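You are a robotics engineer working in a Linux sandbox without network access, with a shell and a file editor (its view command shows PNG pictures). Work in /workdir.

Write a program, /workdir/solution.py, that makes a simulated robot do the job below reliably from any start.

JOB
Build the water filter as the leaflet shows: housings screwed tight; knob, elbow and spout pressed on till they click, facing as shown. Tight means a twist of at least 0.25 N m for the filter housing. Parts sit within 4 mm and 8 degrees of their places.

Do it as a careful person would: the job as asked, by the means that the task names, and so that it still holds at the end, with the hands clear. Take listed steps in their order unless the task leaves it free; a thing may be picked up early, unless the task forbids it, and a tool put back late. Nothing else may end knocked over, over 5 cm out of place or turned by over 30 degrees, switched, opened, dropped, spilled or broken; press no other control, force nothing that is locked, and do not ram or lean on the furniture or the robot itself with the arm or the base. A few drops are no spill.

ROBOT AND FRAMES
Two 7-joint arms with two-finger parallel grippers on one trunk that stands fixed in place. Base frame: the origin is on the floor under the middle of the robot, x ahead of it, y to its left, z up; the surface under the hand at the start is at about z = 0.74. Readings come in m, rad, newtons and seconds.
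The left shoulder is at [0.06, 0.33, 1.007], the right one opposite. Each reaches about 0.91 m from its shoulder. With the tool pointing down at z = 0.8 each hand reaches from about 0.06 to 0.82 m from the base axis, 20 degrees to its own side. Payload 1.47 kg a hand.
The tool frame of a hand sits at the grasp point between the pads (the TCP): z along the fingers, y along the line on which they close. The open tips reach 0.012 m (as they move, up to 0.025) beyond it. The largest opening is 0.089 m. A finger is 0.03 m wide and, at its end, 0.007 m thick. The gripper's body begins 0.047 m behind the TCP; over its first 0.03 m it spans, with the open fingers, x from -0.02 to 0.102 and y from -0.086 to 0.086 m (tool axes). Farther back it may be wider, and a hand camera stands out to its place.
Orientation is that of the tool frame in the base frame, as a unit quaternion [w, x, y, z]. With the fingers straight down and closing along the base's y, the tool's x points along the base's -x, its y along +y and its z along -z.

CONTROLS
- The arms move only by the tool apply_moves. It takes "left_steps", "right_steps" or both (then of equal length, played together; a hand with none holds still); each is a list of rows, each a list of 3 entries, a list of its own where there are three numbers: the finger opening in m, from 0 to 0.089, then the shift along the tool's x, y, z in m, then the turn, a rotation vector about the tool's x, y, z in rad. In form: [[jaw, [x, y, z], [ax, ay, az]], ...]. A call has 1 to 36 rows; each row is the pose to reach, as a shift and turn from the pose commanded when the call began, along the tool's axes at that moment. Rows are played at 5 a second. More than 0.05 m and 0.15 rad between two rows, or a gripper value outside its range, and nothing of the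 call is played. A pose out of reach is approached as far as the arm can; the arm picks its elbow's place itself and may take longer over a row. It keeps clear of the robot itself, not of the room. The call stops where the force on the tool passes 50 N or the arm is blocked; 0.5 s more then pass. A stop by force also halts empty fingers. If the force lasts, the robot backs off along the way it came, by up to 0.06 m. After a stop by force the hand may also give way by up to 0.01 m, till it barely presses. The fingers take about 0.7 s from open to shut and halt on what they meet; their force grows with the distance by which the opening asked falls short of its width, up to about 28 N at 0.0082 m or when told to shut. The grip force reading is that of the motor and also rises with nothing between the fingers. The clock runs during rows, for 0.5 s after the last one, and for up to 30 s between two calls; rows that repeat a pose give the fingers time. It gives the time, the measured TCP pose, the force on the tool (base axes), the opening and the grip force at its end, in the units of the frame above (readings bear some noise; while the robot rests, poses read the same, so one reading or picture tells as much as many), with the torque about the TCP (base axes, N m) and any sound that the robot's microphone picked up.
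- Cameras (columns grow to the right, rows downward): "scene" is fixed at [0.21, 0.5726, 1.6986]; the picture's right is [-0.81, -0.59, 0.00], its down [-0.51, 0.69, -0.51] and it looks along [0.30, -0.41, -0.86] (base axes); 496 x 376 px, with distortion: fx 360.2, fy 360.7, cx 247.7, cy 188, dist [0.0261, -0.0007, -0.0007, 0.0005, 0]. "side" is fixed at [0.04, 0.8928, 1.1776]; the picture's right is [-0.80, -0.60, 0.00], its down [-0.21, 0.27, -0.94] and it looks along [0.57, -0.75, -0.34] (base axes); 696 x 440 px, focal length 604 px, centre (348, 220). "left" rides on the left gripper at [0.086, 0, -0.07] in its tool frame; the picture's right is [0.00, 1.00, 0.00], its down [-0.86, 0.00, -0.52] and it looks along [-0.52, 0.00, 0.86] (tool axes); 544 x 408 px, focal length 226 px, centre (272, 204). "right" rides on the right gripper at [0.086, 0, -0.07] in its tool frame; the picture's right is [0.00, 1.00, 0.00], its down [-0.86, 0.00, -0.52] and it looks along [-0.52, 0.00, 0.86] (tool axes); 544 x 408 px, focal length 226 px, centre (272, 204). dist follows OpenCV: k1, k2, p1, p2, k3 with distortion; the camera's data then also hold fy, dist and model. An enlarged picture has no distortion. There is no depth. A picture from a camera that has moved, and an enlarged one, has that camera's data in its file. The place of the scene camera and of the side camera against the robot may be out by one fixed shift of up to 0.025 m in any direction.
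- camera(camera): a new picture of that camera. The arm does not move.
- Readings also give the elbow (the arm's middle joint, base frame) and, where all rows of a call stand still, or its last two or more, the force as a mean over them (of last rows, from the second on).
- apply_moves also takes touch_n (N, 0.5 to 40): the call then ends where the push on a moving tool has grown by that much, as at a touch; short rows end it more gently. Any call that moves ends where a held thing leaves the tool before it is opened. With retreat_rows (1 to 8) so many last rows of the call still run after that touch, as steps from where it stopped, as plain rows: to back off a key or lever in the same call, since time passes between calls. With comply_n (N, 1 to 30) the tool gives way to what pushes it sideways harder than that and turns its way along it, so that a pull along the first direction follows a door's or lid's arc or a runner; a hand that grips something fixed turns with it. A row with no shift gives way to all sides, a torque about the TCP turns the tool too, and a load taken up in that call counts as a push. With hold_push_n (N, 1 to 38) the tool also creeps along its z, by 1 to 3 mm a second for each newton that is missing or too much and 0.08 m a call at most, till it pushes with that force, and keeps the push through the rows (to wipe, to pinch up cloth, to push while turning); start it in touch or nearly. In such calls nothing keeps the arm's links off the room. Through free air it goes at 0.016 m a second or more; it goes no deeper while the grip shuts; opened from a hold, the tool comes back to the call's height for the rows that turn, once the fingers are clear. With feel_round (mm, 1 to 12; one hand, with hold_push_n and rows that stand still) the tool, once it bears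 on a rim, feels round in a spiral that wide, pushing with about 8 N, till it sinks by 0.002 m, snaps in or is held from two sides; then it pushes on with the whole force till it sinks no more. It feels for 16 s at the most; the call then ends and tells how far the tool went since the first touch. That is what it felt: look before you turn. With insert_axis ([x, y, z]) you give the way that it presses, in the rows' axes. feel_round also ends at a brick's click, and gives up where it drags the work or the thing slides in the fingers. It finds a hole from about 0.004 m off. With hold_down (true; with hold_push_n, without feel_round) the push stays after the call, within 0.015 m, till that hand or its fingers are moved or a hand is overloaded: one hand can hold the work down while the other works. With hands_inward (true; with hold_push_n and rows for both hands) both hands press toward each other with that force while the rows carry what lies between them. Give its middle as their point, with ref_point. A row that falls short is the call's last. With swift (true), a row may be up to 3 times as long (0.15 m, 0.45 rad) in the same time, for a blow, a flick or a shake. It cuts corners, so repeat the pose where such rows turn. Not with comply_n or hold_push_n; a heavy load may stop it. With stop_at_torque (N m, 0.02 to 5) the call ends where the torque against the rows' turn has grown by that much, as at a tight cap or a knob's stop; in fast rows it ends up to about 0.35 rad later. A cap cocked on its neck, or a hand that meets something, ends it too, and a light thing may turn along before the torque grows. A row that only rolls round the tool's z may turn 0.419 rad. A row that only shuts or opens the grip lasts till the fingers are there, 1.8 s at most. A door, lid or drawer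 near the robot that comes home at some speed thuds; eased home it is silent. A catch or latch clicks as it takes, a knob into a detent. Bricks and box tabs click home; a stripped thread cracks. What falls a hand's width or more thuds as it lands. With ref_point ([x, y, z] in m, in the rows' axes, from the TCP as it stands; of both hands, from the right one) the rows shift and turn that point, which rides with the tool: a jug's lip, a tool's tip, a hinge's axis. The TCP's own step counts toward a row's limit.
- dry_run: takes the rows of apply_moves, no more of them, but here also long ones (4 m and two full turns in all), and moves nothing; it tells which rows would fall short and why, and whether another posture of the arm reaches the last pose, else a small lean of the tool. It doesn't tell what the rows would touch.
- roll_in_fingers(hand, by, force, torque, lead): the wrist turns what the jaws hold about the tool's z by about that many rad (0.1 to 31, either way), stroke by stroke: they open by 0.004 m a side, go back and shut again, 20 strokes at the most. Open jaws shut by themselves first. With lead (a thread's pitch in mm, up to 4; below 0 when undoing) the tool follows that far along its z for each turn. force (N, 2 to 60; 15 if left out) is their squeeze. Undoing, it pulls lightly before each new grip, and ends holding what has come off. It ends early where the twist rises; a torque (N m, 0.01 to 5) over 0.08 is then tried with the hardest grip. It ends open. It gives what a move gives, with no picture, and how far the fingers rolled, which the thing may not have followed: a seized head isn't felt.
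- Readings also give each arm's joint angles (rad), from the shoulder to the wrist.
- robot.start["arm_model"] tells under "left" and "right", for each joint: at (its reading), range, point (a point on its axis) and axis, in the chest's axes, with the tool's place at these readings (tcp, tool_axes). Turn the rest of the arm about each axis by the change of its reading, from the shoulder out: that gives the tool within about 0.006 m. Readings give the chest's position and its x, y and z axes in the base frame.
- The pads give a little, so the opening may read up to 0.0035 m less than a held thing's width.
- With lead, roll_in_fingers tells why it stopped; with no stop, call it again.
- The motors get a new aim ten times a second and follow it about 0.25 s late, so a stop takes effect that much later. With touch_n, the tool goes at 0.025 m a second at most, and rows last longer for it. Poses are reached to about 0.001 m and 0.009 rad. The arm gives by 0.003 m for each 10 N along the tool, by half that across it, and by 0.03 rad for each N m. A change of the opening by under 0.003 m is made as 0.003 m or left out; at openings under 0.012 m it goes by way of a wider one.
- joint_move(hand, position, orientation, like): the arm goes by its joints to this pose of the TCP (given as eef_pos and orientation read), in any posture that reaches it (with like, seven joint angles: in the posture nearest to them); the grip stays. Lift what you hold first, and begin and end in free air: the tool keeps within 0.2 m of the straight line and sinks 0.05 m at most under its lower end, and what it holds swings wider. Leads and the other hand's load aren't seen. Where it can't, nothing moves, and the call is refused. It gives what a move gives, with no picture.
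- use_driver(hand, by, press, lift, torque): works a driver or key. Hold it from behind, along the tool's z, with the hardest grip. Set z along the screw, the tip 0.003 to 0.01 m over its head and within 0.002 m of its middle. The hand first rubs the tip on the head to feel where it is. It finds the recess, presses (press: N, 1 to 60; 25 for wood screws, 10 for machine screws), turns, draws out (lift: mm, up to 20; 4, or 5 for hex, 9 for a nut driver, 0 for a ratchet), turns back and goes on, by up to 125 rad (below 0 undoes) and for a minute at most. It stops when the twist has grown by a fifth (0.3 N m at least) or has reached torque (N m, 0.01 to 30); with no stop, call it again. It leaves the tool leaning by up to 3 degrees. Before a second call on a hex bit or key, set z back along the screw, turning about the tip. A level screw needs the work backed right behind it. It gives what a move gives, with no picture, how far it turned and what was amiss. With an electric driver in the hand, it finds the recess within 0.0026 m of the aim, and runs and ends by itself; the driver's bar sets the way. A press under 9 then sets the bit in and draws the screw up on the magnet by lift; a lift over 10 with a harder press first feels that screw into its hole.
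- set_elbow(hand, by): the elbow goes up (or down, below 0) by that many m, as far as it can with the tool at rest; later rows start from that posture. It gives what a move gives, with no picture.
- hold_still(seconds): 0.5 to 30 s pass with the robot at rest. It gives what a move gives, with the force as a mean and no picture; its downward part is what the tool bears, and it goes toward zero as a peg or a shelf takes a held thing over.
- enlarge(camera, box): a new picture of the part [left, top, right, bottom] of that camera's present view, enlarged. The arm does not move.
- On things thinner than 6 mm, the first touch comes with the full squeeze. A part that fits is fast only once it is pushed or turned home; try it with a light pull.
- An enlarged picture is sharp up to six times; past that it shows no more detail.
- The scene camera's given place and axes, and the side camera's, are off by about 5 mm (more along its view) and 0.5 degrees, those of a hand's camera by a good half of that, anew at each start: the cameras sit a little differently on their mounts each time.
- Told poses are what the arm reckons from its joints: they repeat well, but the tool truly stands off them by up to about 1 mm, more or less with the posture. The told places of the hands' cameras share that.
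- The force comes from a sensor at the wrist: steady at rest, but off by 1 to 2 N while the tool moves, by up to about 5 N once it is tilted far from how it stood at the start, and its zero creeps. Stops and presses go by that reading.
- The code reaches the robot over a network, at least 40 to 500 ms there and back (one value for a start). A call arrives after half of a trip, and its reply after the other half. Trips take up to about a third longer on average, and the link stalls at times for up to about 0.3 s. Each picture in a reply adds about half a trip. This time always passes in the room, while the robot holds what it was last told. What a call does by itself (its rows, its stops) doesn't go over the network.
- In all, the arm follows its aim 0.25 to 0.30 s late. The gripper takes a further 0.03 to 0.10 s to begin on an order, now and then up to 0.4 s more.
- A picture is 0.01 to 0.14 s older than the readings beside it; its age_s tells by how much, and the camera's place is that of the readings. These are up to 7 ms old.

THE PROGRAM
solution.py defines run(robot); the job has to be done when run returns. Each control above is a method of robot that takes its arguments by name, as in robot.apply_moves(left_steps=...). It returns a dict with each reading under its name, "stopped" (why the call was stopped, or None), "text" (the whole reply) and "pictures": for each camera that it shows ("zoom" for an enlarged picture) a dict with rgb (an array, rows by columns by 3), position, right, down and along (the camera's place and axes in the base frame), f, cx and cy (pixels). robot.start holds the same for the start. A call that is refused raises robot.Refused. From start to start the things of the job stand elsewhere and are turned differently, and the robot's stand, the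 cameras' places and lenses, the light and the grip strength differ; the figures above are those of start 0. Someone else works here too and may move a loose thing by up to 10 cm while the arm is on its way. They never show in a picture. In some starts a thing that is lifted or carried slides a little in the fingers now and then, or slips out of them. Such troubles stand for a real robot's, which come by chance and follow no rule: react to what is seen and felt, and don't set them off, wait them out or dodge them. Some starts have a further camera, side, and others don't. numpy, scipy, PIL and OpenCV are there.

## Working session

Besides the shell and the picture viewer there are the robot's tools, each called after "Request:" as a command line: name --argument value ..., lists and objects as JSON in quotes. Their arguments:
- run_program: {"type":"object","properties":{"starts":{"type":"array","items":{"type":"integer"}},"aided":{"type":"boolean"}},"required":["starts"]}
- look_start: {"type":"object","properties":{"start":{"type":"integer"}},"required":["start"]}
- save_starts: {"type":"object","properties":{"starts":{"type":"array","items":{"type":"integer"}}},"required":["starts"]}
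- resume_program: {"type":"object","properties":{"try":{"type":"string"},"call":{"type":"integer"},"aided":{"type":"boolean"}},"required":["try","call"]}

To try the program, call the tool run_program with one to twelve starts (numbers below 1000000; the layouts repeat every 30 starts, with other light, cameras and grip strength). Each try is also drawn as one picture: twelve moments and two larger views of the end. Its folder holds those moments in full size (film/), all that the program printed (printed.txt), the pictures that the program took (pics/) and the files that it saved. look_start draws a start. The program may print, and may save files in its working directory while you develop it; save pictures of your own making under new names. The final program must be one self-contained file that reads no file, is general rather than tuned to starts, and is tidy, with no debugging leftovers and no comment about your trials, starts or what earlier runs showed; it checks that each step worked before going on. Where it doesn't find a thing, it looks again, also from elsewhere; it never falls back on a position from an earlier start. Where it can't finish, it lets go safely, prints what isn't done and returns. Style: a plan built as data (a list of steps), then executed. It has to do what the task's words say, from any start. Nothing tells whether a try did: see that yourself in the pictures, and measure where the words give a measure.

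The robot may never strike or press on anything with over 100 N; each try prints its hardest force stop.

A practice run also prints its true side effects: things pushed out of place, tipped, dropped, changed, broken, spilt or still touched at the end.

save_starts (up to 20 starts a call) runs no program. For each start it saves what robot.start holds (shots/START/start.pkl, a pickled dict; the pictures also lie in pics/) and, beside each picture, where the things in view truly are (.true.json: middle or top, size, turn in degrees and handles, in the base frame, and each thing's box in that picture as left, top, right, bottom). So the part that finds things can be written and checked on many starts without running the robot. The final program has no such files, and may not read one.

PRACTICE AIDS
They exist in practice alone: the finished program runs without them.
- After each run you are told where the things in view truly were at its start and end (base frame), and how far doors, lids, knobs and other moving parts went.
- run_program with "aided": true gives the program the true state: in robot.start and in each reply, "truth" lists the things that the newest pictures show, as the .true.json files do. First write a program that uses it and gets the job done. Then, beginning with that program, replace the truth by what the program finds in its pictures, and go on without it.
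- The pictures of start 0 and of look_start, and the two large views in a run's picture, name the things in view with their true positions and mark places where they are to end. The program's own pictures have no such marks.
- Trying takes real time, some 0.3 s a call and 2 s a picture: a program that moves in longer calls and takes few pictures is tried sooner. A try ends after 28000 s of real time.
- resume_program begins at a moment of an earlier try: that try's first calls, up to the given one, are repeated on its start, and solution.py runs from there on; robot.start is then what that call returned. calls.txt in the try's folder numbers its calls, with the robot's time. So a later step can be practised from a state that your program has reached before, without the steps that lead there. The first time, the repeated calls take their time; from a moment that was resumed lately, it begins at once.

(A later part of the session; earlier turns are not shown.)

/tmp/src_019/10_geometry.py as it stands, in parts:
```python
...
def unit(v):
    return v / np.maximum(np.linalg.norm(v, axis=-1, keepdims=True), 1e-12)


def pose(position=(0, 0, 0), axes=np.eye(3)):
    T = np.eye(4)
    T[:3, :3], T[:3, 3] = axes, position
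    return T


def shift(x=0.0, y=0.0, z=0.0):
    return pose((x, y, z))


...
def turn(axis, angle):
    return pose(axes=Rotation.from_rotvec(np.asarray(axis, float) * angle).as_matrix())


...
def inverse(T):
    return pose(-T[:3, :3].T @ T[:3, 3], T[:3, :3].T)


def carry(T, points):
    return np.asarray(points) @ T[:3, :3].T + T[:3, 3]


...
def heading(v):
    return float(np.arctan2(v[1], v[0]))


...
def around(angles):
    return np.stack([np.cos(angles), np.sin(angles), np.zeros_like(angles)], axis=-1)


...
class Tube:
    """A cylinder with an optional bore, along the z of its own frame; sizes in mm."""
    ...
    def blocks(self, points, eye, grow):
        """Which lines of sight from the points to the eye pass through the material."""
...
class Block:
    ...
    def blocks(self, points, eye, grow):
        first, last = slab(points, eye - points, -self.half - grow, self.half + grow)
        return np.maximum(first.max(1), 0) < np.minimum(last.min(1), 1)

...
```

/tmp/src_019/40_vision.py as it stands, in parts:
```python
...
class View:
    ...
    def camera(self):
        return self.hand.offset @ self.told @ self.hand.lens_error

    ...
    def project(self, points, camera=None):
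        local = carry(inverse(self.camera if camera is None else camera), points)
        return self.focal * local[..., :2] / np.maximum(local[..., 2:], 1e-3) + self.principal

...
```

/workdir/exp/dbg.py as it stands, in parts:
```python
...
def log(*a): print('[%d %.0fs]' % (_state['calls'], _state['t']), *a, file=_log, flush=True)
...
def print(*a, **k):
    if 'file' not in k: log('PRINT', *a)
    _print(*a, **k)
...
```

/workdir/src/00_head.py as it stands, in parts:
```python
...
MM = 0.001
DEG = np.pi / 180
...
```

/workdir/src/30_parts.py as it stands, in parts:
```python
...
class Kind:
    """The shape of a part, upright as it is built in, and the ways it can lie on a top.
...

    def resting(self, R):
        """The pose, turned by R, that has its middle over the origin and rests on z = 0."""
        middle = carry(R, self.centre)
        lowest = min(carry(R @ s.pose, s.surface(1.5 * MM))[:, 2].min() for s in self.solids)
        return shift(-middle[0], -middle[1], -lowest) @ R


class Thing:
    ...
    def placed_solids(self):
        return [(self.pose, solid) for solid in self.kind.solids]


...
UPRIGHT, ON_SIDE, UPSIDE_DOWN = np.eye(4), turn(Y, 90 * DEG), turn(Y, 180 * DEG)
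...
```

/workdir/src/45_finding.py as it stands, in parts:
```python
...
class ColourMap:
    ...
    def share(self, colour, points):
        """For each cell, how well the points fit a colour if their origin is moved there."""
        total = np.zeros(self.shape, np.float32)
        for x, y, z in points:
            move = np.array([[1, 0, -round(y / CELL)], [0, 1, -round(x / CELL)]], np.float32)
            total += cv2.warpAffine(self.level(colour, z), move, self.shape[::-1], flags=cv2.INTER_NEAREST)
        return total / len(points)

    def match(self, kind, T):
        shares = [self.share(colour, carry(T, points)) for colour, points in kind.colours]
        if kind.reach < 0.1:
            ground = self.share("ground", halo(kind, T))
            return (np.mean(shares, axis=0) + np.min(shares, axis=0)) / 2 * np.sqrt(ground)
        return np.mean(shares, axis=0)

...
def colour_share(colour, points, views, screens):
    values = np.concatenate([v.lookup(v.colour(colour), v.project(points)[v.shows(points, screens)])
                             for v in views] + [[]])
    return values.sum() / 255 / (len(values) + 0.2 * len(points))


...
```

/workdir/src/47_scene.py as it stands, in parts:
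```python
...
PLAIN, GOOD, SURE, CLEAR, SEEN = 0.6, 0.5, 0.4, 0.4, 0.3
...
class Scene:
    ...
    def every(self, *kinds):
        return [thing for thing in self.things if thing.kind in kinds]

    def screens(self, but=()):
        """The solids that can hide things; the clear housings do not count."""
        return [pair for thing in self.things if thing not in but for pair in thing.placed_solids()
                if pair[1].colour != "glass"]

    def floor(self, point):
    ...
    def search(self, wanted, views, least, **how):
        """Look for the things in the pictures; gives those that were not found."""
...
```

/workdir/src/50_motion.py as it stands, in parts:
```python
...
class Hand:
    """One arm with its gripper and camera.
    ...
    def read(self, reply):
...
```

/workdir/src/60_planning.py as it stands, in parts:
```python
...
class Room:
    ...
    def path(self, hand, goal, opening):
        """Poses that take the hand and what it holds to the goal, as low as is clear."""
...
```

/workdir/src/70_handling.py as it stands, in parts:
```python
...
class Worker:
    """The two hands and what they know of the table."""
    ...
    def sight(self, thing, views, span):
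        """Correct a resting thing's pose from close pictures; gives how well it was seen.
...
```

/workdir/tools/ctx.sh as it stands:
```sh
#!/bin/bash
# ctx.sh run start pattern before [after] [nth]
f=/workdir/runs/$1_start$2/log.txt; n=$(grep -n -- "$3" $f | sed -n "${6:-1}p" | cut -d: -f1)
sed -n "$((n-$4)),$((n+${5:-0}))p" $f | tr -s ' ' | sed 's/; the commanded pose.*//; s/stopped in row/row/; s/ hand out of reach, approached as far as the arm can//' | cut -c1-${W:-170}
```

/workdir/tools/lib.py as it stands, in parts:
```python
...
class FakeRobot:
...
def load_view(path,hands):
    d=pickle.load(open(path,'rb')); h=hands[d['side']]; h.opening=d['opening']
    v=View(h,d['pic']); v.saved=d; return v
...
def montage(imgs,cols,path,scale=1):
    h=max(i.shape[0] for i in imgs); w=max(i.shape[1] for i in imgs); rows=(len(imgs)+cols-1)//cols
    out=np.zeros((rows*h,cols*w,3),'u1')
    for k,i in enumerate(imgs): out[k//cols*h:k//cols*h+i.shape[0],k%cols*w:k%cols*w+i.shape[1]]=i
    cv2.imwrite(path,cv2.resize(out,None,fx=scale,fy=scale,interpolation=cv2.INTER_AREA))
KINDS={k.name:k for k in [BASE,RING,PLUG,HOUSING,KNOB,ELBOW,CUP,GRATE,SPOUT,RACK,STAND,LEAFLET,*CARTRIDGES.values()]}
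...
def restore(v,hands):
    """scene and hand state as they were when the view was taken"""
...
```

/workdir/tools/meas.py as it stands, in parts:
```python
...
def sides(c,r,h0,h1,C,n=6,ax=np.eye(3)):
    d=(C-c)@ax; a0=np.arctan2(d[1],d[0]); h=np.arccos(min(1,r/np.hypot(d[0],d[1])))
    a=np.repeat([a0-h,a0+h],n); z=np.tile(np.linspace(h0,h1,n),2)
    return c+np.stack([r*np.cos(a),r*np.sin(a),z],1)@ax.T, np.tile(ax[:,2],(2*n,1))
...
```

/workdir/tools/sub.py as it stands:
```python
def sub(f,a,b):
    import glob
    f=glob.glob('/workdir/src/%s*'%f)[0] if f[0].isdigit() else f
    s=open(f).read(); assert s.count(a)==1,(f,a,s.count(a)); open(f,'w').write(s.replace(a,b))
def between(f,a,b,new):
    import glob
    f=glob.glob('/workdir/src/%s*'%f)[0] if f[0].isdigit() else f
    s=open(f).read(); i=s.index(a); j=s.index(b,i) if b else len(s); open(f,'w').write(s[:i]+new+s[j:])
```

View /tmp/m.png

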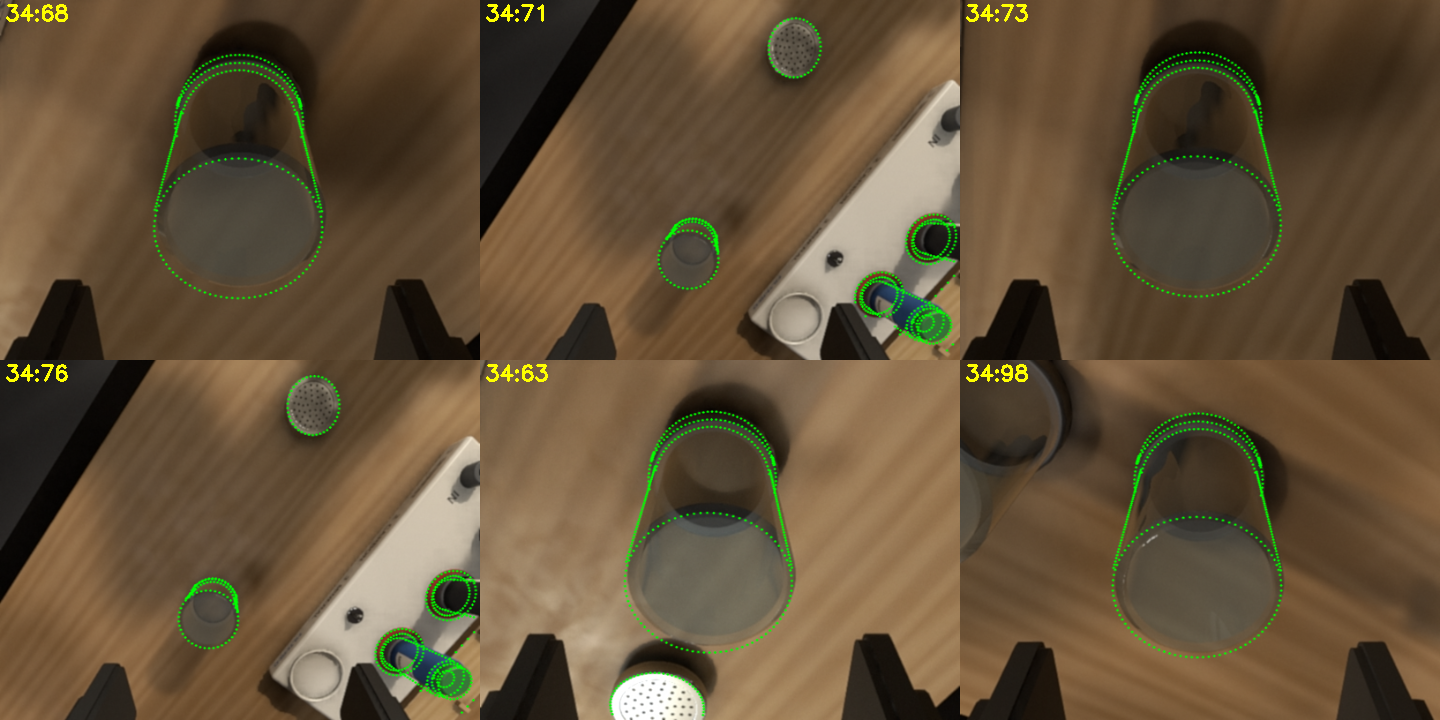

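```bash
cd /workdir; sed -n 95,203p src/10_geometry.py; cat > tools/hover.py <<'E'
# evaluate Worker.sight on saved hover views:  exec, then cases(), evaluate(cases)
exec(open('/workdir/tools/lib.py').read())
import re
def cases(pattern='02[0-9]', kinds=None):
    out=[]
    for f in sorted(glob.glob('/workdir/runs/%s_start*/log.txt'%pattern)):
        L=open(f).read().split('\n'); n=int(re.search(r'start(\d+)',f).group(1)); take=None
        for l in L:
            if ' TAKE ' in l: take=l
            m=re.search(r'locate v(\d+) (.*?)  sup',l)
            if m and take and m.group(2) in take and m.group(2)!='spout':
                if not kinds or m.group(2) in kinds:
                    mid=np.array(re.search(r'TAKE \[([^\]]*)\]',take).group(1).split(),float)
                    out.append((os.path.dirname(f),n,int(m.group(1)),m.group(2),mid))
                take=None
    return out
def load_case(c):
    d,n,k,name,mid=c; hands={s:Hand(FakeRobot(n),s) for s in ('left','right')}
    v=load_view(d+'/v%03d.pkl'%k,hands); S=restore(v,hands)
    t=min(S.every(KINDS[name]),key=lambda t:np.linalg.norm(t.middle-mid))
    tr=[x for x in v.saved['truth'] or [] if x['name']==name]
    tr=min(tr,key=lambda x:np.linalg.norm(x['centre']-t.middle)) if tr else None
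    return v,S,t,tr
def evaluate(C,neg=True):
    rows=[]
    for c in C:
        v,S,t,tr=load_case(c)
        if tr is None or np.linalg.norm(tr['centre']-t.middle)>0.008: continue
        w=Worker.__new__(Worker); w.scene=S; P=t.pose
        globals()['SEEN']=-1
        s=w.sight(t,[v],6); e=np.linalg.norm((tr['centre']-t.middle)[:2])*1000
        ns=[]
        for d in ((0.016,0.004),(-0.012,0.03)) if neg else ():
            t.pose=shift(*d)@P; ns.append(w.sight(t,[v],6))
        rows.append((c[3]+(' up' if P[2,2]>0.99 else ' lying'),s,e,*ns,c))
    for k in sorted({r[0] for r in rows}):
        R=np.array([r[1:-1] for r in rows if r[0]==k]); q=lambda a,p:' '.join('%.2f'%x for x in np.percentile(a,p))
        print('%-24s n%3d score %s | err %s'%(k,len(R),q(R[:,0],(0,5,50)),q(R[:,1],(50,90,100))), '| near %s far %s'%(q(R[:,2],(50,100)),q(R[:,3],(50,100))) if neg else '')
    return rows
E
cat > /tmp/h1.py <<'E'
exec(open('/workdir/tools/hover.py').read())
C=cases('02[12]'); print(len(C)); rows=evaluate(C)
E
time python3 /tmp/h1.py
```

```text
        return (ring[:, None] + heights[:, None] * Z).reshape(-1, 3)

    def outline(self, eye, gap):
        """Points and tangents of the rims and of the two sides as seen from the eye."""
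        points, tangents = [np.zeros((0, 3))], [np.zeros((0, 3))]
        rims = [z for name, z in (("top", self.high - self.bevel), ("foot", self.low + self.bevel))
                if name in self.edges]
        for height, radius in product(rims, [self.radius - self.bevel] + [self.bore + self.bevel] * (self.bore > 0)):
            angles = np.linspace(0, 2 * np.pi, int(6.3 * radius / gap) + 6, endpoint=False)
            points.append(around(angles) * radius + height * Z)
            tangents.append(around(angles + np.pi / 2))
        away = np.hypot(eye[0], eye[1])
        if "sides" in self.edges and away > 1.2 * self.radius:
            count = int((self.high - self.low) / gap) + 3
            heights = np.linspace(self.low, self.high, count)[1:-1, None] * Z
            for side in (-1, 1):
                angle = heading(eye) + side * np.arccos(self.radius / away)
                points.append(around(np.array(angle)) * self.radius + heights)
                tangents.append(np.tile(Z, (len(heights), 1)))
        return np.vstack(points), np.vstack(tangents)

    def blocks(self, points, eye, grow):
        """Which lines of sight from the points to the eye pass through the material."""
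        way = eye - points
        a = np.maximum((way[:, :2] ** 2).sum(1), 1e-12)
        b = (way[:, :2] * points[:, :2]).sum(1)

        def span(radius):
            square = b * b - a * ((points[:, :2] ** 2).sum(1) - radius ** 2)
            root = np.where(square > 0, np.sqrt(np.abs(square)), -np.inf)
            return (-b - root) / a, (-b + root) / a

        first, last = slab(points[:, 2], way[:, 2], self.low - grow, self.high + grow)
        enter, leave = span(self.radius + grow)
        first, last = np.maximum(np.maximum(first, enter), 0), np.minimum(np.minimum(last, leave), 1)
        if not self.bore:
            return first < last
        enter, leave = span(self.bore - grow)
        return (first < last) & ((first < enter) | (last > leave))

    def depth(self, points):
        """Distance from the points to the material, below zero inside."""
        radius = np.hypot(points[:, 0], points[:, 1])
        side = np.maximum(radius - self.radius, self.bore - radius if self.bore else -1)
        end = np.maximum(self.low - points[:, 2], points[:, 2] - self.high)
        return np.hypot(np.maximum(side, 0), np.maximum(end, 0)) + np.minimum(np.maximum(side, end), 0)


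class Hoop(Tube):
    """A ring of round cord."""

    def outline(self, eye, gap):
        angles = np.linspace(0, 2 * np.pi, int(6.3 * self.radius / gap) + 6, endpoint=False)
        tangents = around(angles + np.pi / 2)
        cord = around(angles) * (self.radius + self.bore) / 2 + Z * (self.low + self.high) / 2
        across = unit(np.cross(tangents, eye - cord)) * (self.radius - self.bore) / 2
        return np.vstack([cord + across, cord - across]), np.vstack([tangents, tangents])


class Block:
    """A box given by its spans along x, y and z, in mm."""

    def __init__(self, x, y, z, placed=np.eye(4), colour=None, edges=""):
        spans = np.sort(np.array([x, y, z], float), axis=1) * MM
        self.pose = placed @ pose(spans.mean(1))
        self.half = (spans[:, 1] - spans[:, 0]) / 2
        self.colour, self.edges = colour, edges

    def lattice(self, half, gap):
        axes = [np.linspace(-h, h, int(2 * h / gap) + 2) for h in half]
        return np.stack(np.meshgrid(*axes), axis=-1).reshape(-1, 3)

    def surface(self, gap):
        points = self.lattice(self.half, max(gap, self.half.max() / 12))
        return points[(np.abs(points) > self.half - 1e-9).any(1)]

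    def filling(self):
        points = self.lattice(0.85 * self.half, self.half.max() / 4)
        return points[points[:, 2] > 0]

    def outline(self, eye, gap):
        """Points and tangents of the edges round the top face."""
        points, tangents = [np.zeros((0, 3))], [np.zeros((0, 3))]
        for along, side in product((0, 1), (-1, 1)) if self.edges else ():
            count = int(min(2 * self.half[along] / gap, 20)) + 2
            line = np.tile(self.half * (side, side, 1), (count, 1))
            line[:, along] = np.linspace(-0.9, 0.9, count) * self.half[along]
            points.append(line)
            tangents.append(np.tile(np.eye(3)[along], (count, 1)))
        return np.vstack(points), np.vstack(tangents)

    def blocks(self, points, eye, grow):
        first, last = slab(points, eye - points, -self.half - grow, self.half + grow)
        return np.maximum(first.max(1), 0) < np.minimum(last.min(1), 1)

    def depth(self, points):
        out = np.abs(points) - self.half
        return np.linalg.norm(np.maximum(out, 0), axis=1) + np.minimum(out.max(1), 0)


def hidden(points, eye, placed_solids, grow):
    """Which points cannot be seen from the eye past (pose, solid) pairs."""
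    result = np.zeros(len(points), bool)
    for T, solid in placed_solids:
        back = inverse(T @ solid.pose)
        result |= solid.blocks(carry(back, points), carry(back, eye), grow)
    return result


530
black cartridge up       n 24 score 0.59 0.61 0.72 | err 0.77 1.49 2.04 | near 0.09 0.27 far 0.04 0.09
blue cartridge up        n 26 score 0.52 0.55 0.69 | err 0.92 1.56 2.45 | near 0.13 0.30 far 0.03 0.16
drip cup up              n 29 score 0.52 0.57 0.64 | err 0.67 1.42 1.90 | near 0.14 0.23 far 0.05 0.13
drip grate up            n 21 score 0.68 0.77 0.86 | err 0.86 2.06 2.44 | near 0.17 0.31 far 0.07 0.11
end plug lying           n  1 score 0.59 0.59 0.59 | err 1.35 1.35 1.35 | near 0.09 0.09 far 0.00 0.00
end plug up              n 75 score 0.41 0.64 0.86 | err 0.92 1.96 2.76 | near 0.06 0.24 far 0.00 0.00
filter housing lying     n 75 score 0.39 0.41 0.52 | err 0.87 2.08 3.60 | near 0.18 0.41 far 0.06 0.24
filter housing up        n 84 score 0.28 0.31 0.39 | err 0.96 1.98 3.00 | near 0.09 0.25 far 0.03 0.26
inlet elbow lying        n 42 score 0.69 0.71 0.76 | err 0.82 1.46 3.09 | near 0.12 0.27 far 0.05 0.10
inlet elbow up           n 27 score 0.71 0.72 0.78 | err 1.00 1.62 3.51 | near 0.19 0.36 far 0.00 0.08
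sealing ring up          n 73 score 0.71 0.81 0.91 | err 0.78 1.33 2.08 | near 0.11 0.19 far 0.05 0.10
tap knob up              n 25 score 0.60 0.61 0.70 | err 1.17 2.28 2.95 | near 0.08 0.32 far 0.00 0.11
white cartridge up       n 24 score 0.42 0.44 0.68 | err 0.86 1.63 1.90 | near 0.08 0.21 far 0.02 0.06
real	2m23.818s
user	2m20.311s
sys	0m3.065s
```

```bash
cd /workdir; sed -n 68,95p src/10_geometry.py; cat > /tmp/h2.py <<'E'
exec(open('/workdir/tools/hover.py').read())
C=cases('02[12]',['filter housing']); ims=[]; up=0; ly=0
for c in C[::7]:
    v,S,t,tr=load_case(c)
    if t.pose[2,2]>0.99:
        if up>=4: continue
        up+=1
    else:
        if ly>=2: continue
        ly+=1
    im=bgr(v); g=np.clip(im*(130/np.median(im[...,1]))*0.9,0,255).astype('u1'); ims.append(cv2.resize(g,(544,408)))
montage(ims,3,'/tmp/m.png')
E
python3 /tmp/h2.py
```

```text
    """Where lines run between two planes, as a span of their parameter."""
    way = np.where(np.abs(way) < 1e-12, 1e-12, way)
    a, b = (low - start) / way, (high - start) / way
    return np.minimum(a, b), np.maximum(a, b)


class Tube:
    """A cylinder with an optional bore, along the z of its own frame; sizes in mm."""

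    def __init__(self, radius, low, high, bore=0, at=(0, 0, 0), axis=Z, colour=None,
                 bevel=0.3, edges="top foot sides"):
        self.pose = frame(np.array(at) * MM, axis, Y if abs(axis[0]) > 0.7 else X)
        self.radius, self.bore, self.bevel = radius * MM, bore * MM, bevel * MM
        self.low, self.high = low * MM, high * MM
        self.colour, self.edges = colour, edges

    def surface(self, gap):
        heights = np.linspace(self.low, self.high, int((self.high - self.low) / gap) + 2)
        angles = np.linspace(0, 2 * np.pi, int(7 * self.radius / gap) + 4, endpoint=False)
        wall = (around(angles)[:, None] * self.radius + heights[:, None] * Z).reshape(-1, 3)
        return np.vstack([wall, around(angles[::3]) * self.bore + self.high * Z])

    def filling(self):
        """A few points well inside the material."""
        radius = (self.radius + self.bore) / 2 if self.bore else 0.6 * self.radius
        heights = np.linspace(self.low, self.high, int((self.high - self.low) / 0.025) + 3)[1:-1]
        ring = around(np.linspace(0, 2 * np.pi, 8 if radius > 4 * MM else 2, endpoint=False)) * radius
        return (ring[:, None] + heights[:, None] * Z).reshape(-1, 3)
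```

View /tmp/m.png

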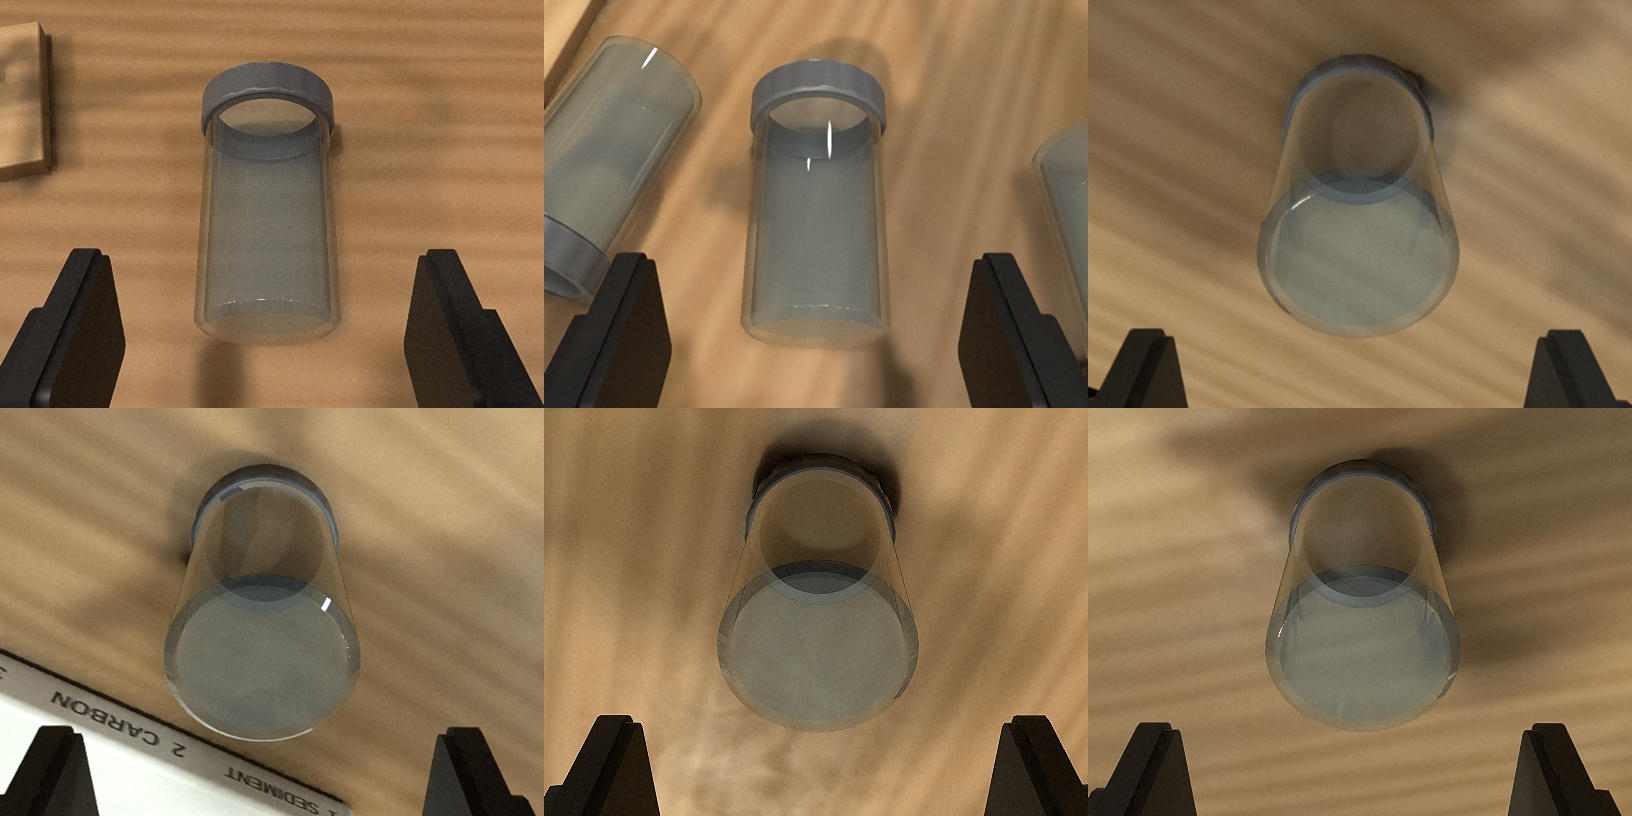

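```bash
cd /workdir; cat > /tmp/h3.py <<'E'
exec(open('/workdir/tools/hover.py').read())
C=cases('02[12]',['filter housing'])
rs=np.arange(18,31.1,0.5); zs=np.r_[np.arange(-3,20.1,1),np.arange(88,102.1,1)]
acc={}; sides={}
ang=np.linspace(0,2*np.pi,48,endpoint=False)
def resp(v,T,p,t):
    px=v.project(carry(T,p)); way=unit(v.project(carry(T,p+1e-4*t))-px); nrm=way[...,::-1]*(1,-1)
    g=lambda q:cv2.remap(v.smooth,q.astype('f4').reshape(len(q),-1,2),None,cv2.INTER_LINEAR,borderMode=cv2.BORDER_REPLICATE)
    s=sum(np.subtract(g(px+0.5*nrm+k*way),g(px-0.5*nrm+k*way)) for k in (-1.3,0,1.3))/3
    return np.clip((np.linalg.norm(s,axis=-1)-0.004)/0.017,0,1)
for c in C[::2]:
    v,S,t,tr=load_case(c)
    if tr is None or np.linalg.norm(tr['centre']-t.middle)>0.008: continue
    w=Worker.__new__(Worker); w.scene=S; SEEN=-1; w.sight(t,[v],6); T=t.pose
    key='up' if T[2,2]>0.99 else 'ly'
    eye=carry(inverse(T),v.camera[:3,3]); a=heading(eye)+ang
    P=(rs[None,:,None,None]*around(a)[None,None]+zs[:,None,None,None]*Z)*MM
    R=resp(v,T,P.reshape(-1,48,3),np.broadcast_to(around(a+np.pi/2),P.shape).reshape(-1,48,3)).reshape(len(zs),len(rs),48)
    near=np.cos(ang)>0
    acc.setdefault(key,[]).append(np.stack([R[...,near].mean(-1),R[...,~near].mean(-1)]))
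    away=np.hypot(*eye[:2]); h=np.linspace(0.02,0.09,20)
    P=np.array([[around(np.array(heading(eye)+sd*np.arccos(r*MM/away)))*r*MM+z*Z for sd in (-1,1) for z in h] for r in rs])
    sides.setdefault(key,[]).append(resp(v,T,P,np.broadcast_to(Z,P.shape)).mean(1))
ims=[]
for k in acc:
    M=np.mean(acc[k],0); print(k,len(acc[k]),'sides',dict(zip(rs[6:20],np.mean(sides[k],0).round(2)[6:20].tolist())).values())
    for j in (0,1):
        im=cv2.resize(cv2.applyColorMap((M[j]*255).astype('u1'),cv2.COLORMAP_JET),None,fx=14,fy=16,interpolation=cv2.INTER_NEAREST)
        im=cv2.copyMakeBorder(im,20,20,35,5,0)
        for i,z in enumerate(zs):
            if i%2==0: cv2.putText(im,'%d'%z,(2,33+16*i),0,.4,(255,255,255))
        for i,r in enumerate(rs):
            if i%4==0: cv2.putText(im,'%d'%r,(35+14*i,im.shape[0]-5),0,.4,(255,255,255))
        cv2.putText(im,k+(' near',' far')[j],(40,14),0,.5,(255,255,255)); ims.append(im)
montage(ims,4,'/tmp/m.png')
E
python3 /tmp/h3.py
```

```text
ly 34 sides dict_values([0.6399999856948853, 0.6600000262260437, 0.5699999928474426, 0.8899999856948853, 0.6299999952316284, 0.4699999988079071, 0.5699999928474426, 0.5699999928474426, 0.5, 0.7799999713897705, 0.9200000166893005, 0.6299999952316284, 0.18000000715255737, 0.14000000059604645])
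up 46 sides dict_values([0.3499999940395355, 0.3700000047683716, 0.4699999988079071, 0.5299999713897705, 0.3700000047683716, 0.3499999940395355, 0.33000001311302185, 0.2800000011920929, 0.4399999976158142, 0.8399999737739563, 0.8700000047683716, 0.4699999988079071, 0.33000001311302185, 0.28999999165534973])
```

View /tmp/m.png

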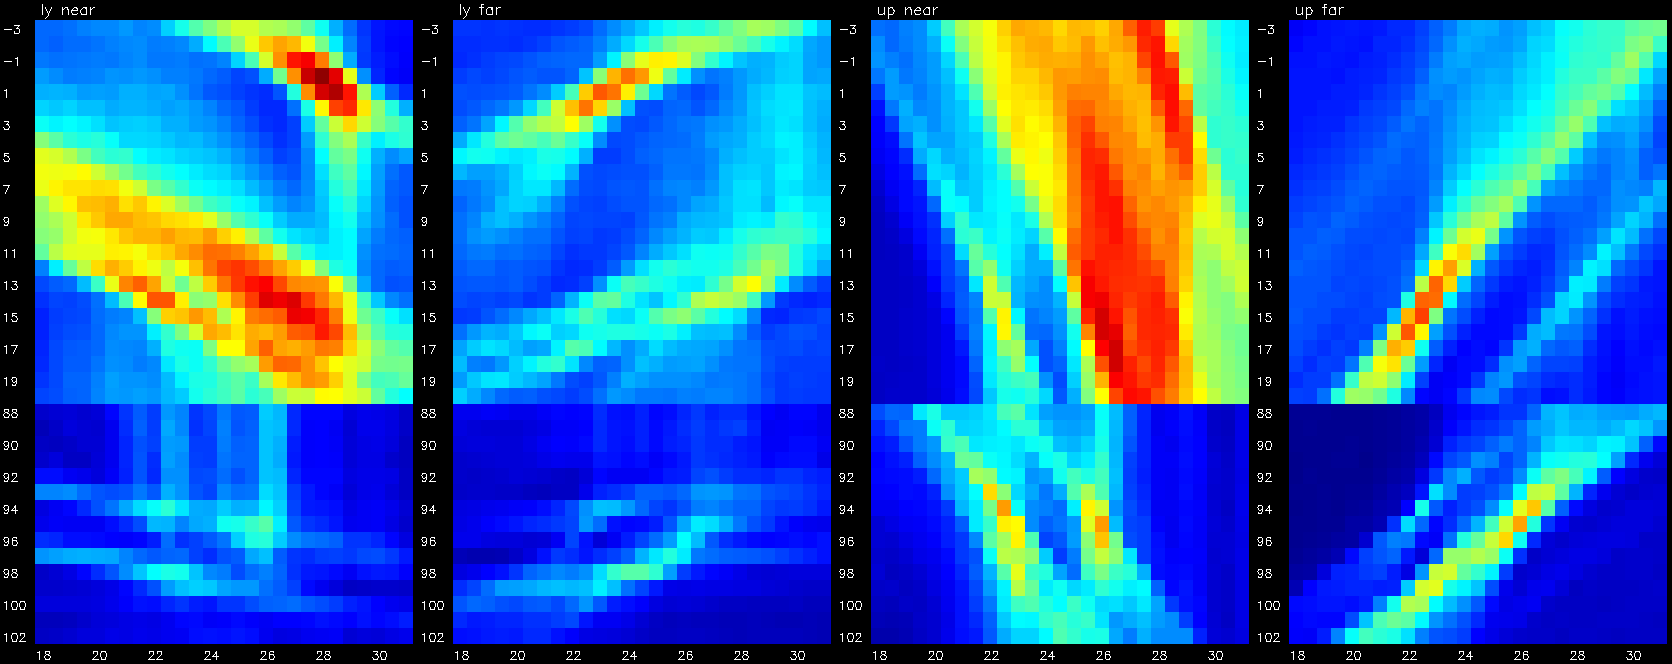

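```bash
cd /workdir; python3 - <<'E'
exec(open('tools/sub.py').read())
sub('10','''    """Which points cannot be seen from the eye past (pose, solid) pairs."""
    result = np.zeros(len(points), bool)
    for T, solid in placed_solids:
        back = inverse(T @ solid.pose)
        result |= solid.blocks(carry(back, points), carry(back, eye), grow)
''','''    """Which points cannot be seen from the eye past (pose, solid) pairs; glass hides nothing."""
    result = np.zeros(len(points), bool)
    for T, solid in placed_solids:
        if solid.colour != "glass":
            back = inverse(T @ solid.pose)
            result |= solid.blocks(carry(back, points), carry(back, eye), grow)
''')
sub('47','''        """The solids that can hide things; the clear housings do not count."""
        return [pair for thing in self.things if thing not in but for pair in thing.placed_solids()
                if pair[1].colour != "glass"]
''','''        return [pair for thing in self.things if thing not in but for pair in thing.placed_solids()]
''')
E
grep -n "screens\b" src/45_finding.py | head -20; cat > /tmp/h4.py <<'E'
exec(open('/workdir/tools/hover.py').read())
C=cases('02[12]',['filter housing'])[int(sys.argv[2])::2]
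rests=[UPRIGHT, turn(Y, 91.7 * DEG), UPSIDE_DOWN]
V={'a':[Tube(28.5,0,14,22.7,colour="dark"),Tube(26,14,95.4,colour="glass",bevel=0.2,edges="top sides"),Tube(22.5,94,98,colour="glass",edges="")],
   'b':[Tube(28.5,0,14,22.7,colour="dark"),Tube(26,14,95.4,colour="glass",bevel=0.2,edges="top foot sides"),Tube(22.7,94,98,colour="glass",bevel=0.2,edges="foot")],
   'c':[Tube(28.5,0,14,22.7,colour="dark"),Tube(26,14,95.4,colour="glass",bevel=0.2,edges="top foot sides"),Tube(22.5,94,98,colour="glass",edges="")],
}
for k in sys.argv[1]:
    HOUSING=KINDS['filter housing']=Kind("filter housing",V[k],rests); print(k); evaluate(C)
E
(python3 /tmp/h4.py abc 0 > /tmp/o0 & python3 /tmp/h4.py abc 1 > /tmp/o1; wait); cat /tmp/o0 /tmp/o1
```

```text
29:    def __init__(self, views, screens):
30:        self.sights = [(v, (v.open_sight() & v.past(screens, 2)).astype(np.float32)) for v in views]
87:def colour_share(colour, points, views, screens):
88:    values = np.concatenate([v.lookup(v.colour(colour), v.project(points)[v.shows(points, screens)])
93:def colour_fit(kind, T, views, screens=()):
95:    return float(np.mean([colour_share(colour, carry(T, points), views, screens) for colour, points in kind.colours]))
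98:def examine(kind, poses, views, screens=()):
104:        begin, edges = sweep(kind, T, views, spans, screens)
105:        colour = colour_fit(kind, moved(T, kind, begin), views, screens)
110:    return max((judged(kind, *fit(kind, T, views, spans, screens=screens, begin=begin), views, screens)
114:def examine_leaning(kind, T, views, screens=()):
118:    begin = sweep(kind, raised(T, 0.005), views, spans, screens, pivot)[0]
119:    T, support = fit(kind, raised(T, 0.005), views, spans, (4, 3, 2, 1.2, 0.7), screens, pivot, begin)
120:    return judged(kind, T, 0.85 * support, views, screens)
123:def judged(kind, T, support, views, screens):
128:    colour = colour_fit(kind, T, views, screens)
133:        ground = colour_share("ground", halo(kind, T), views, [*screens, *Thing(kind, T).placed_solids()])
a
filter housing lying     n 34 score 0.34 0.36 0.45 | err 0.76 2.00 2.80 | near 0.14 0.28 far 0.06 0.18
filter housing up        n 46 score 0.28 0.34 0.42 | err 0.96 1.67 2.10 | near 0.09 0.23 far 0.02 0.19
b
filter housing lying     n 34 score 0.33 0.36 0.45 | err 0.74 2.00 2.52 | near 0.15 0.25 far 0.06 0.16
filter housing up        n 46 score 0.29 0.32 0.41 | err 0.94 1.64 2.16 | near 0.08 0.21 far 0.02 0.14
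c
filter housing lying     n 34 score 0.38 0.39 0.46 | err 0.76 2.02 2.65 | near 0.16 0.27 far 0.06 0.16
filter housing up        n 46 score 0.27 0.33 0.40 | err 0.98 1.65 2.15 | near 0.08 0.21 far 0.02 0.18
a
filter housing lying     n 41 score 0.34 0.37 0.46 | err 0.98 1.68 2.52 | near 0.16 0.35 far 0.05 0.20
filter housing up        n 38 score 0.32 0.33 0.41 | err 0.63 1.71 3.02 | near 0.08 0.24 far 0.03 0.19
b
filter housing lying     n 41 score 0.33 0.34 0.45 | err 0.87 1.58 1.95 | near 0.15 0.33 far 0.05 0.19
filter housing up        n 38 score 0.30 0.31 0.42 | err 0.66 1.74 3.00 | near 0.08 0.21 far 0.02 0.20
c
filter housing lying     n 41 score 0.34 0.36 0.47 | err 0.93 1.64 2.79 | near 0.16 0.33 far 0.05 0.19
filter housing up        n 38 score 0.28 0.31 0.39 | err 0.65 1.71 3.00 | near 0.08 0.22 far 0.03 0.19
```

```bash
cd /workdir; cat > /tmp/h5.py <<'E'
exec(open('/workdir/tools/hover.py').read())
C=cases('02[12]',['filter housing'])[::2]
ring=lambda r,z:(around(np.arange(8)*np.pi/4)*r+z*Z)*MM
G={'glass old':("glass",HOUSING.colours[1][1]),'glass top':("glass",ring(14,96)),'grey top':("grey",ring(14,96)),'pale top':("pale",ring(14,96)),'dark old':("dark",HOUSING.colours[0][1]),'dark 26,10':("dark",ring(26,10)),'dark 27.3,7':("dark",ring(27.3,7)),'dark 27,13':("dark",ring(27,13))}
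A={}
for c in C:
    v,S,t,tr=load_case(c)
    if tr is None or np.linalg.norm(tr['centre']-t.middle)>0.008: continue
    w=Worker.__new__(Worker); w.scene=S; SEEN=-1; w.sight(t,[v],6); T=t.pose
    for k,(col,p) in G.items(): A.setdefault((T[2,2]>0.99,k),[]).append(colour_share(col,carry(T,p),[v],S.screens([t])))
for k in sorted(A): print(k,np.percentile(A[k],(0,10,50,90)).round(2))
E
python3 /tmp/h5.py
```

```text
(np.False_, 'dark 26,10') [0.54 0.61 0.7  0.79]
(np.False_, 'dark 27,13') [0.55 0.62 0.72 0.79]
(np.False_, 'dark 27.3,7') [0.55 0.64 0.76 0.83]
(np.False_, 'dark old') [0.47 0.62 0.79 0.83]
(np.False_, 'glass old') [0.38 0.57 0.78 0.83]
(np.False_, 'glass top') [0.07 0.17 0.36 0.73]
(np.False_, 'grey top') [0.07 0.17 0.36 0.75]
(np.False_, 'pale top') [0.32 0.56 0.76 0.82]
(np.True_, 'dark 26,10') [0.42 0.45 0.54 0.62]
(np.True_, 'dark 27,13') [0.4  0.5  0.63 0.75]
(np.True_, 'dark 27.3,7') [0.32 0.4  0.61 0.69]
(np.True_, 'dark old') [0.31 0.39 0.47 0.61]
(np.True_, 'glass old') [0.19 0.33 0.38 0.43]
(np.True_, 'glass top') [0.51 0.71 0.8  0.83]
(np.True_, 'grey top') [0.53 0.72 0.82 0.83]
(np.True_, 'pale top') [0.46 0.66 0.81 0.83]
```

```bash
cd /workdir; python3 - <<'E'
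exec(open('tools/sub.py').read())
sub('10','''    """Which points cannot be seen from the eye past (pose, solid) pairs; glass hides nothing."""
    result = np.zeros(len(points), bool)
    for T, solid in placed_solids:
        if solid.colour != "glass":
            back = inverse(T @ solid.pose)
            result |= solid.blocks(carry(back, points), carry(back, eye), grow)
''','''    """Which points cannot be seen from the eye past (pose, solid) pairs."""
    result = np.zeros(len(points), bool)
    for T, solid in placed_solids:
        back = inverse(T @ solid.pose)
        result |= solid.blocks(carry(back, points), carry(back, eye), grow)
''')
sub('47','''        return [pair for thing in self.things if thing not in but for pair in thing.placed_solids()]
''','''        """The solids that can hide things; the clear housings do not count."""
        return [pair for thing in self.things if thing not in but for pair in thing.placed_solids()
                if pair[1].colour != "glass"]
''')
sub('30','''    def resting(self, R):''','''    def tints(self, T):
        """The colours to be seen at a pose, each with its points; glass that stands shows only at its top."""
        standing = T[2, 2] > 0.9
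        return [(colour, carry(T, points[points[:, 2] > 0.9 * self.height] if standing and colour == "glass" else points))
                for colour, points in self.colours]

    def resting(self, R):''')
sub('45','''[self.share(colour, carry(T, points)) for colour, points in kind.colours]''','''[self.share(colour, points) for colour, points in kind.tints(T)]''')
sub('45','''[colour_share(colour, carry(T, points), views, screens) for colour, points in kind.colours]''','''[colour_share(colour, points, views, screens) for colour, points in kind.tints(T)]''')
E
cat > /tmp/h4.py <<'E'
exec(open('/workdir/tools/hover.py').read())
C=cases('02[12]',['filter housing'])
rests=[UPRIGHT, turn(Y, 91.7 * DEG), UPSIDE_DOWN]
cap=Tube(22.5,94,98,colour="glass",edges="")
V={'o':[Tube(28.5,0,13,24,colour="dark"),Tube(26,13,98,colour="glass",bevel=0.6),cap],
   'd':[Tube(28.5,0,14,24,colour="dark"),Tube(26,14,95.4,colour="glass",bevel=0.2),cap],
   'e':[Tube(28.5,0,14,24,colour="dark"),Tube(26,14,96.4,colour="glass",bevel=0.3),cap],
   'f':[Tube(28.5,0,14,25.5,colour="dark"),Tube(26,14,95.4,colour="glass",bevel=0.2,edges="top sides"),cap],
}
for k in sys.argv[1]:
    HOUSING=KINDS['filter housing']=Kind("filter housing",V[k],rests); print(k); evaluate(C)
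E
(python3 /tmp/h4.py od > /tmp/o0 & python3 /tmp/h4.py ef > /tmp/o1; wait); cat /tmp/o0 /tmp/o1
```

```text
o
filter housing lying     n 75 score 0.37 0.41 0.51 | err 0.87 2.08 3.60 | near 0.18 0.42 far 0.05 0.23
filter housing up        n 84 score 0.34 0.36 0.45 | err 0.96 1.98 3.00 | near 0.12 0.28 far 0.02 0.24
d
filter housing lying     n 75 score 0.36 0.46 0.58 | err 0.97 1.95 2.71 | near 0.16 0.39 far 0.06 0.26
filter housing up        n 84 score 0.41 0.47 0.60 | err 0.80 1.64 2.99 | near 0.12 0.29 far 0.02 0.22
e
filter housing lying     n 75 score 0.40 0.46 0.56 | err 0.95 1.96 2.71 | near 0.17 0.40 far 0.06 0.27
filter housing up        n 84 score 0.36 0.42 0.52 | err 0.85 1.74 2.97 | near 0.12 0.29 far 0.03 0.20
f
filter housing lying     n 75 score 0.39 0.48 0.57 | err 0.85 1.81 2.81 | near 0.16 0.38 far 0.06 0.27
filter housing up        n 84 score 0.42 0.44 0.61 | err 0.81 1.62 3.00 | near 0.12 0.30 far 0.02 0.23
```

```bash
cd /workdir; W=150 tools/ctx.sh 022 35 "cannot reach" 9 3; echo; W=150 tools/ctx.sh 022 38 "does not come free" 12 1; echo; W=150 tools/ctx.sh 022 76 "has turned" 8 12
```

```text
[320 690s] locate v63 filter housing HELD sup 0.64 col 0.54 moved [ 8.5 4.9 -0.4] [ 0.3 -0.6 -0. ] TRUTH-est [ 1.3 -0.7 0.1] tilt 0 yaw 29.0
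[320 690s] locate v63 filter housing HELD sup 0.62 col 0.53 moved [6.9 4. 7.8] [ 0. -0. -0.] TRUTH-est [ 0.4 -1.2 -0.9] tilt 0 yaw 29.0
[320 690s] held v63 filter housing True moved [ 0. 0.5 -0.2] [-0.1 1.2 0. ] TRUTH-est [ 0.8 -0.4 -0.2] tilt 0 yaw 29.0
[321 692s] . r [ 0.3643 -0.0261 0.8494] w52.1 F [ 0. 0.2 -0.5] J3 2.6 J7 3.1 E1.11 right: row 1 (row 1: joint 6, 7 at its end (1 is at the shoulder); 
[321 692s] SHORT [30.9 31.8 0.1] [-2.17 -1.07 2.59 1.07 -2.65 -1.66 3.05]
[322 693s] . r [ 0.365 -0.0256 0.8484] w52.1 F [-0.4 0.1 -0.1] J3 2.6 J7 3.1 E1.11 right: row 1 (row 1: joint 6, 7 at its end (1 is at the shoulder); 
[322 693s] SHORT [30.2 31.3 1.1] [-2.18 -1.07 2.59 1.06 -2.64 -1.66 3.05]
[323 694s] . r [ 0.3652 -0.0241 0.8481] w52.1 F [-0.1 0. -0.2] J3 2.6 J7 3.1 E1.11 right: row 1 (row 1: joint 6, 7 at its end (1 is at the shoulder); 
[323 694s] SHORT [30. 29.8 1.4] [-2.18 -1.08 2.59 1.05 -2.64 -1.66 3.05]
[323 694s] PRINT housing screwed onto the: the right hand cannot reach its place
[324 694s] . r [ 0.364 -0.0255 0.8564] w52.1 F [ 0.3 0.1 -0.6] J3 2.6 J7 3.0 E1.11 right: row 1 (row 1: joint 6, 7 at its end (1 is at the shoulder); 
[324 694s] SHORT [ 1.2 1.4 43.6] [-2.16 -1.05 2.57 1.08 -2.64 -1.66 3.04]
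[325 698s] . r [ 0.3339 -0.5169 1.0398] w52.1 F [-0.1 0.1 -0.1] J3 1.5 J7 1.0 E1.29 

[538 1311s] locate v88 inlet elbow sup 0.61 col 0.63 moved [2.8 0.5 0. ] [ 0. 0. -4.4] TRUTH-est [-1.6 4.7 -1.3] tilt 0 yaw 17.0
[538 1311s] locate v88 inlet elbow sup 0.62 col 0.63 moved [3. 0.1 0. ] [ 0. 0. -2.] TRUTH-est [-3.4 6.5 -1.3] tilt 0 yaw 17.0
[538 1311s] SIGHT inlet elbow 0.7835966603910299 [0.5189 0.1844 0.7753] yaw 107.1
[539 1313s] . l [0.5045 0.19 0.8912] w53.2 F [-0.3 0. 0.7] J3 0.2 J7 -1.0 E1.30 
[540 1316s] . l [0.5071 0.1839 0.8245] w53.2 F [-0.3 0. 0.8] J3 0.2 J7 -1.0 E1.29 
[541 1318s] . l [0.5072 0.1839 0.8208] w53.2 F [0. 0.1 0.5] J3 0.2 J7 -1.0 E1.29 
[542 1319s] . l [0.5082 0.1835 0.8206] w53.2 F [-0.4 -0.2 0.6] J3 0.2 J7 -1.0 E1.29 
[543 1321s] . l [0.5085 0.1837 0.8209] w39.2 F [-0.8 0.2 2.9] J3 0.2 J7 -1.0 E1.29 
[544 1322s] . l [0.5081 0.1837 0.822 ] w39.2 F [-1.9 -0.7 3.4] J3 0.2 J7 -1.0 E1.29 row 3 (left hand): TOUCH
[545 1323s] . l [0.508 0.1837 0.822 ] w39.2 F [-2.5 -0.1 4.9] J3 0.2 J7 -1.0 E1.29 
[546 1324s] . l [0.5079 0.1838 0.822 ] w48.0 F [-0.4 0. 0.8] J3 0.2 J7 -1.0 E1.29 
[547 1327s] . l [0.5048 0.1891 0.8895] w48.0 F [-0.4 -0.4 0.8] J3 0.2 J7 -1.0 E1.30 
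[547 1327s] PRINT elbow pressed into the i: the inlet elbow does not come free
[548 1329s] . l [0.4267 0.2728 0.9779] w88.8 F [-0.2 -0.4 0.8] J3 -0.1 J7 -2.1 E1.30 

[205 396s] . l [0.3891 0.3189 0.8072] w48.8 F [-0.4 0.3 0.4] J3 -0.9 J7 0.5 E1.30 
[206 397s] . l [0.3882 0.3182 0.8071] w48.8 F [-0.3 0.4 0.5] J3 -0.9 J7 0.5 E1.30 
[207 399s] . l [0.389 0.3182 0.8082] w34.8 F [-0.4 0.2 2.9] J3 -0.9 J7 0.5 E1.30 
[208 401s] . l [0.3884 0.3188 0.8426] w34.8 F [-0.3 0.4 -0.5] J3 -0.9 J7 0.6 E1.30 
[209 404s] . l [0.5971 0.0032 0.8807] w34.8 F [-0.9 0.2 -0.1] J3 -0.5 J7 0.8 E1.18 
[210 405s] . l [0.5969 0.0034 0.8811] w34.8 F [-0.5 0.2 -0.5] J3 -0.5 J7 0.8 E1.18 
[211 405s] locate v45 blue cartridge HELD sup 0.29 col 0.44 moved [ 3. 1.8 -2.6] [ 3.7 -6.2 0. ] TRUTH-est [-16.4 -9.1 -8.8] tilt 22 yaw 117.0
[211 405s] held v45 blue cartridge False moved [0. 0. 0.] [0. 0. 0.] TRUTH-est [-12.9 -7.4 -21.9] tilt 22 yaw 117.0
[211 405s] PRINT blue cartridge into the : the blue cartridge has turned in the fingers
[212 407s] . l [0.5962 0.004 0.8984] w34.8 F [-0.3 0.5 -1.2] J3 -0.5 J7 0.8 E1.19 
[213 410s] . l [0.3878 0.3191 0.8338] w34.3 F [-1.1 0.5 1.7] J3 -1.0 J7 0.6 E1.30 
[214 411s] . l [0.3892 0.3192 0.8334] w34.3 F [-0.4 0.2 -0.2] J3 -1.0 J7 0.6 E1.30 row 2 (left hand): TOUCH
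[215 412s] . l [0.3894 0.3192 0.8335] w43.6 F [-0.5 0.4 0.6] J3 -1.0 J7 0.6 E1.30 
[216 415s] . l [0.3951 0.3224 0.9044] w43.6 F [-0.6 0.4 0.1] J3 -0.8 J7 0.7 E1.29 
[217 419s] . l [0.3334 0.5158 1.0403] w43.6 F [-0.6 -0.1 0.3] J3 -0.9 J7 -1.1 E1.17 
[218 421s] . l [0.333 0.5171 1.0388] w43.6 F [-0.4 0.6 0. ] J3 0.0 J7 -1.9 E1.29 
[219 423s] . l [0.2852 0.4107 0.9756] w88.9 F [-0.5 0.4 0.4] J3 -0.2 J7 -2.3 E1.23 
[221 426s] . l [0.4572 0.3712 0.9758] w88.9 F [-0.4 0.2 0.1] J3 -0.0 J7 -1.9 E1.30 
[223 427s] . l [0.3804 0.3204 0.9739] w88.9 F [-0.7 0.4 0.2] J3 0.0 J7 -2.2 E1.29 
[224 427s] doubtful v48 [('blue cartridge', [0.385, 0.317, 0.802])]
[224 427s] claim blue cart 0.74 [0.358 0.302 0.777] z1.0 | blue cart 0.60 [0.358 0.302 0.776] z1.0 LEFT []
```

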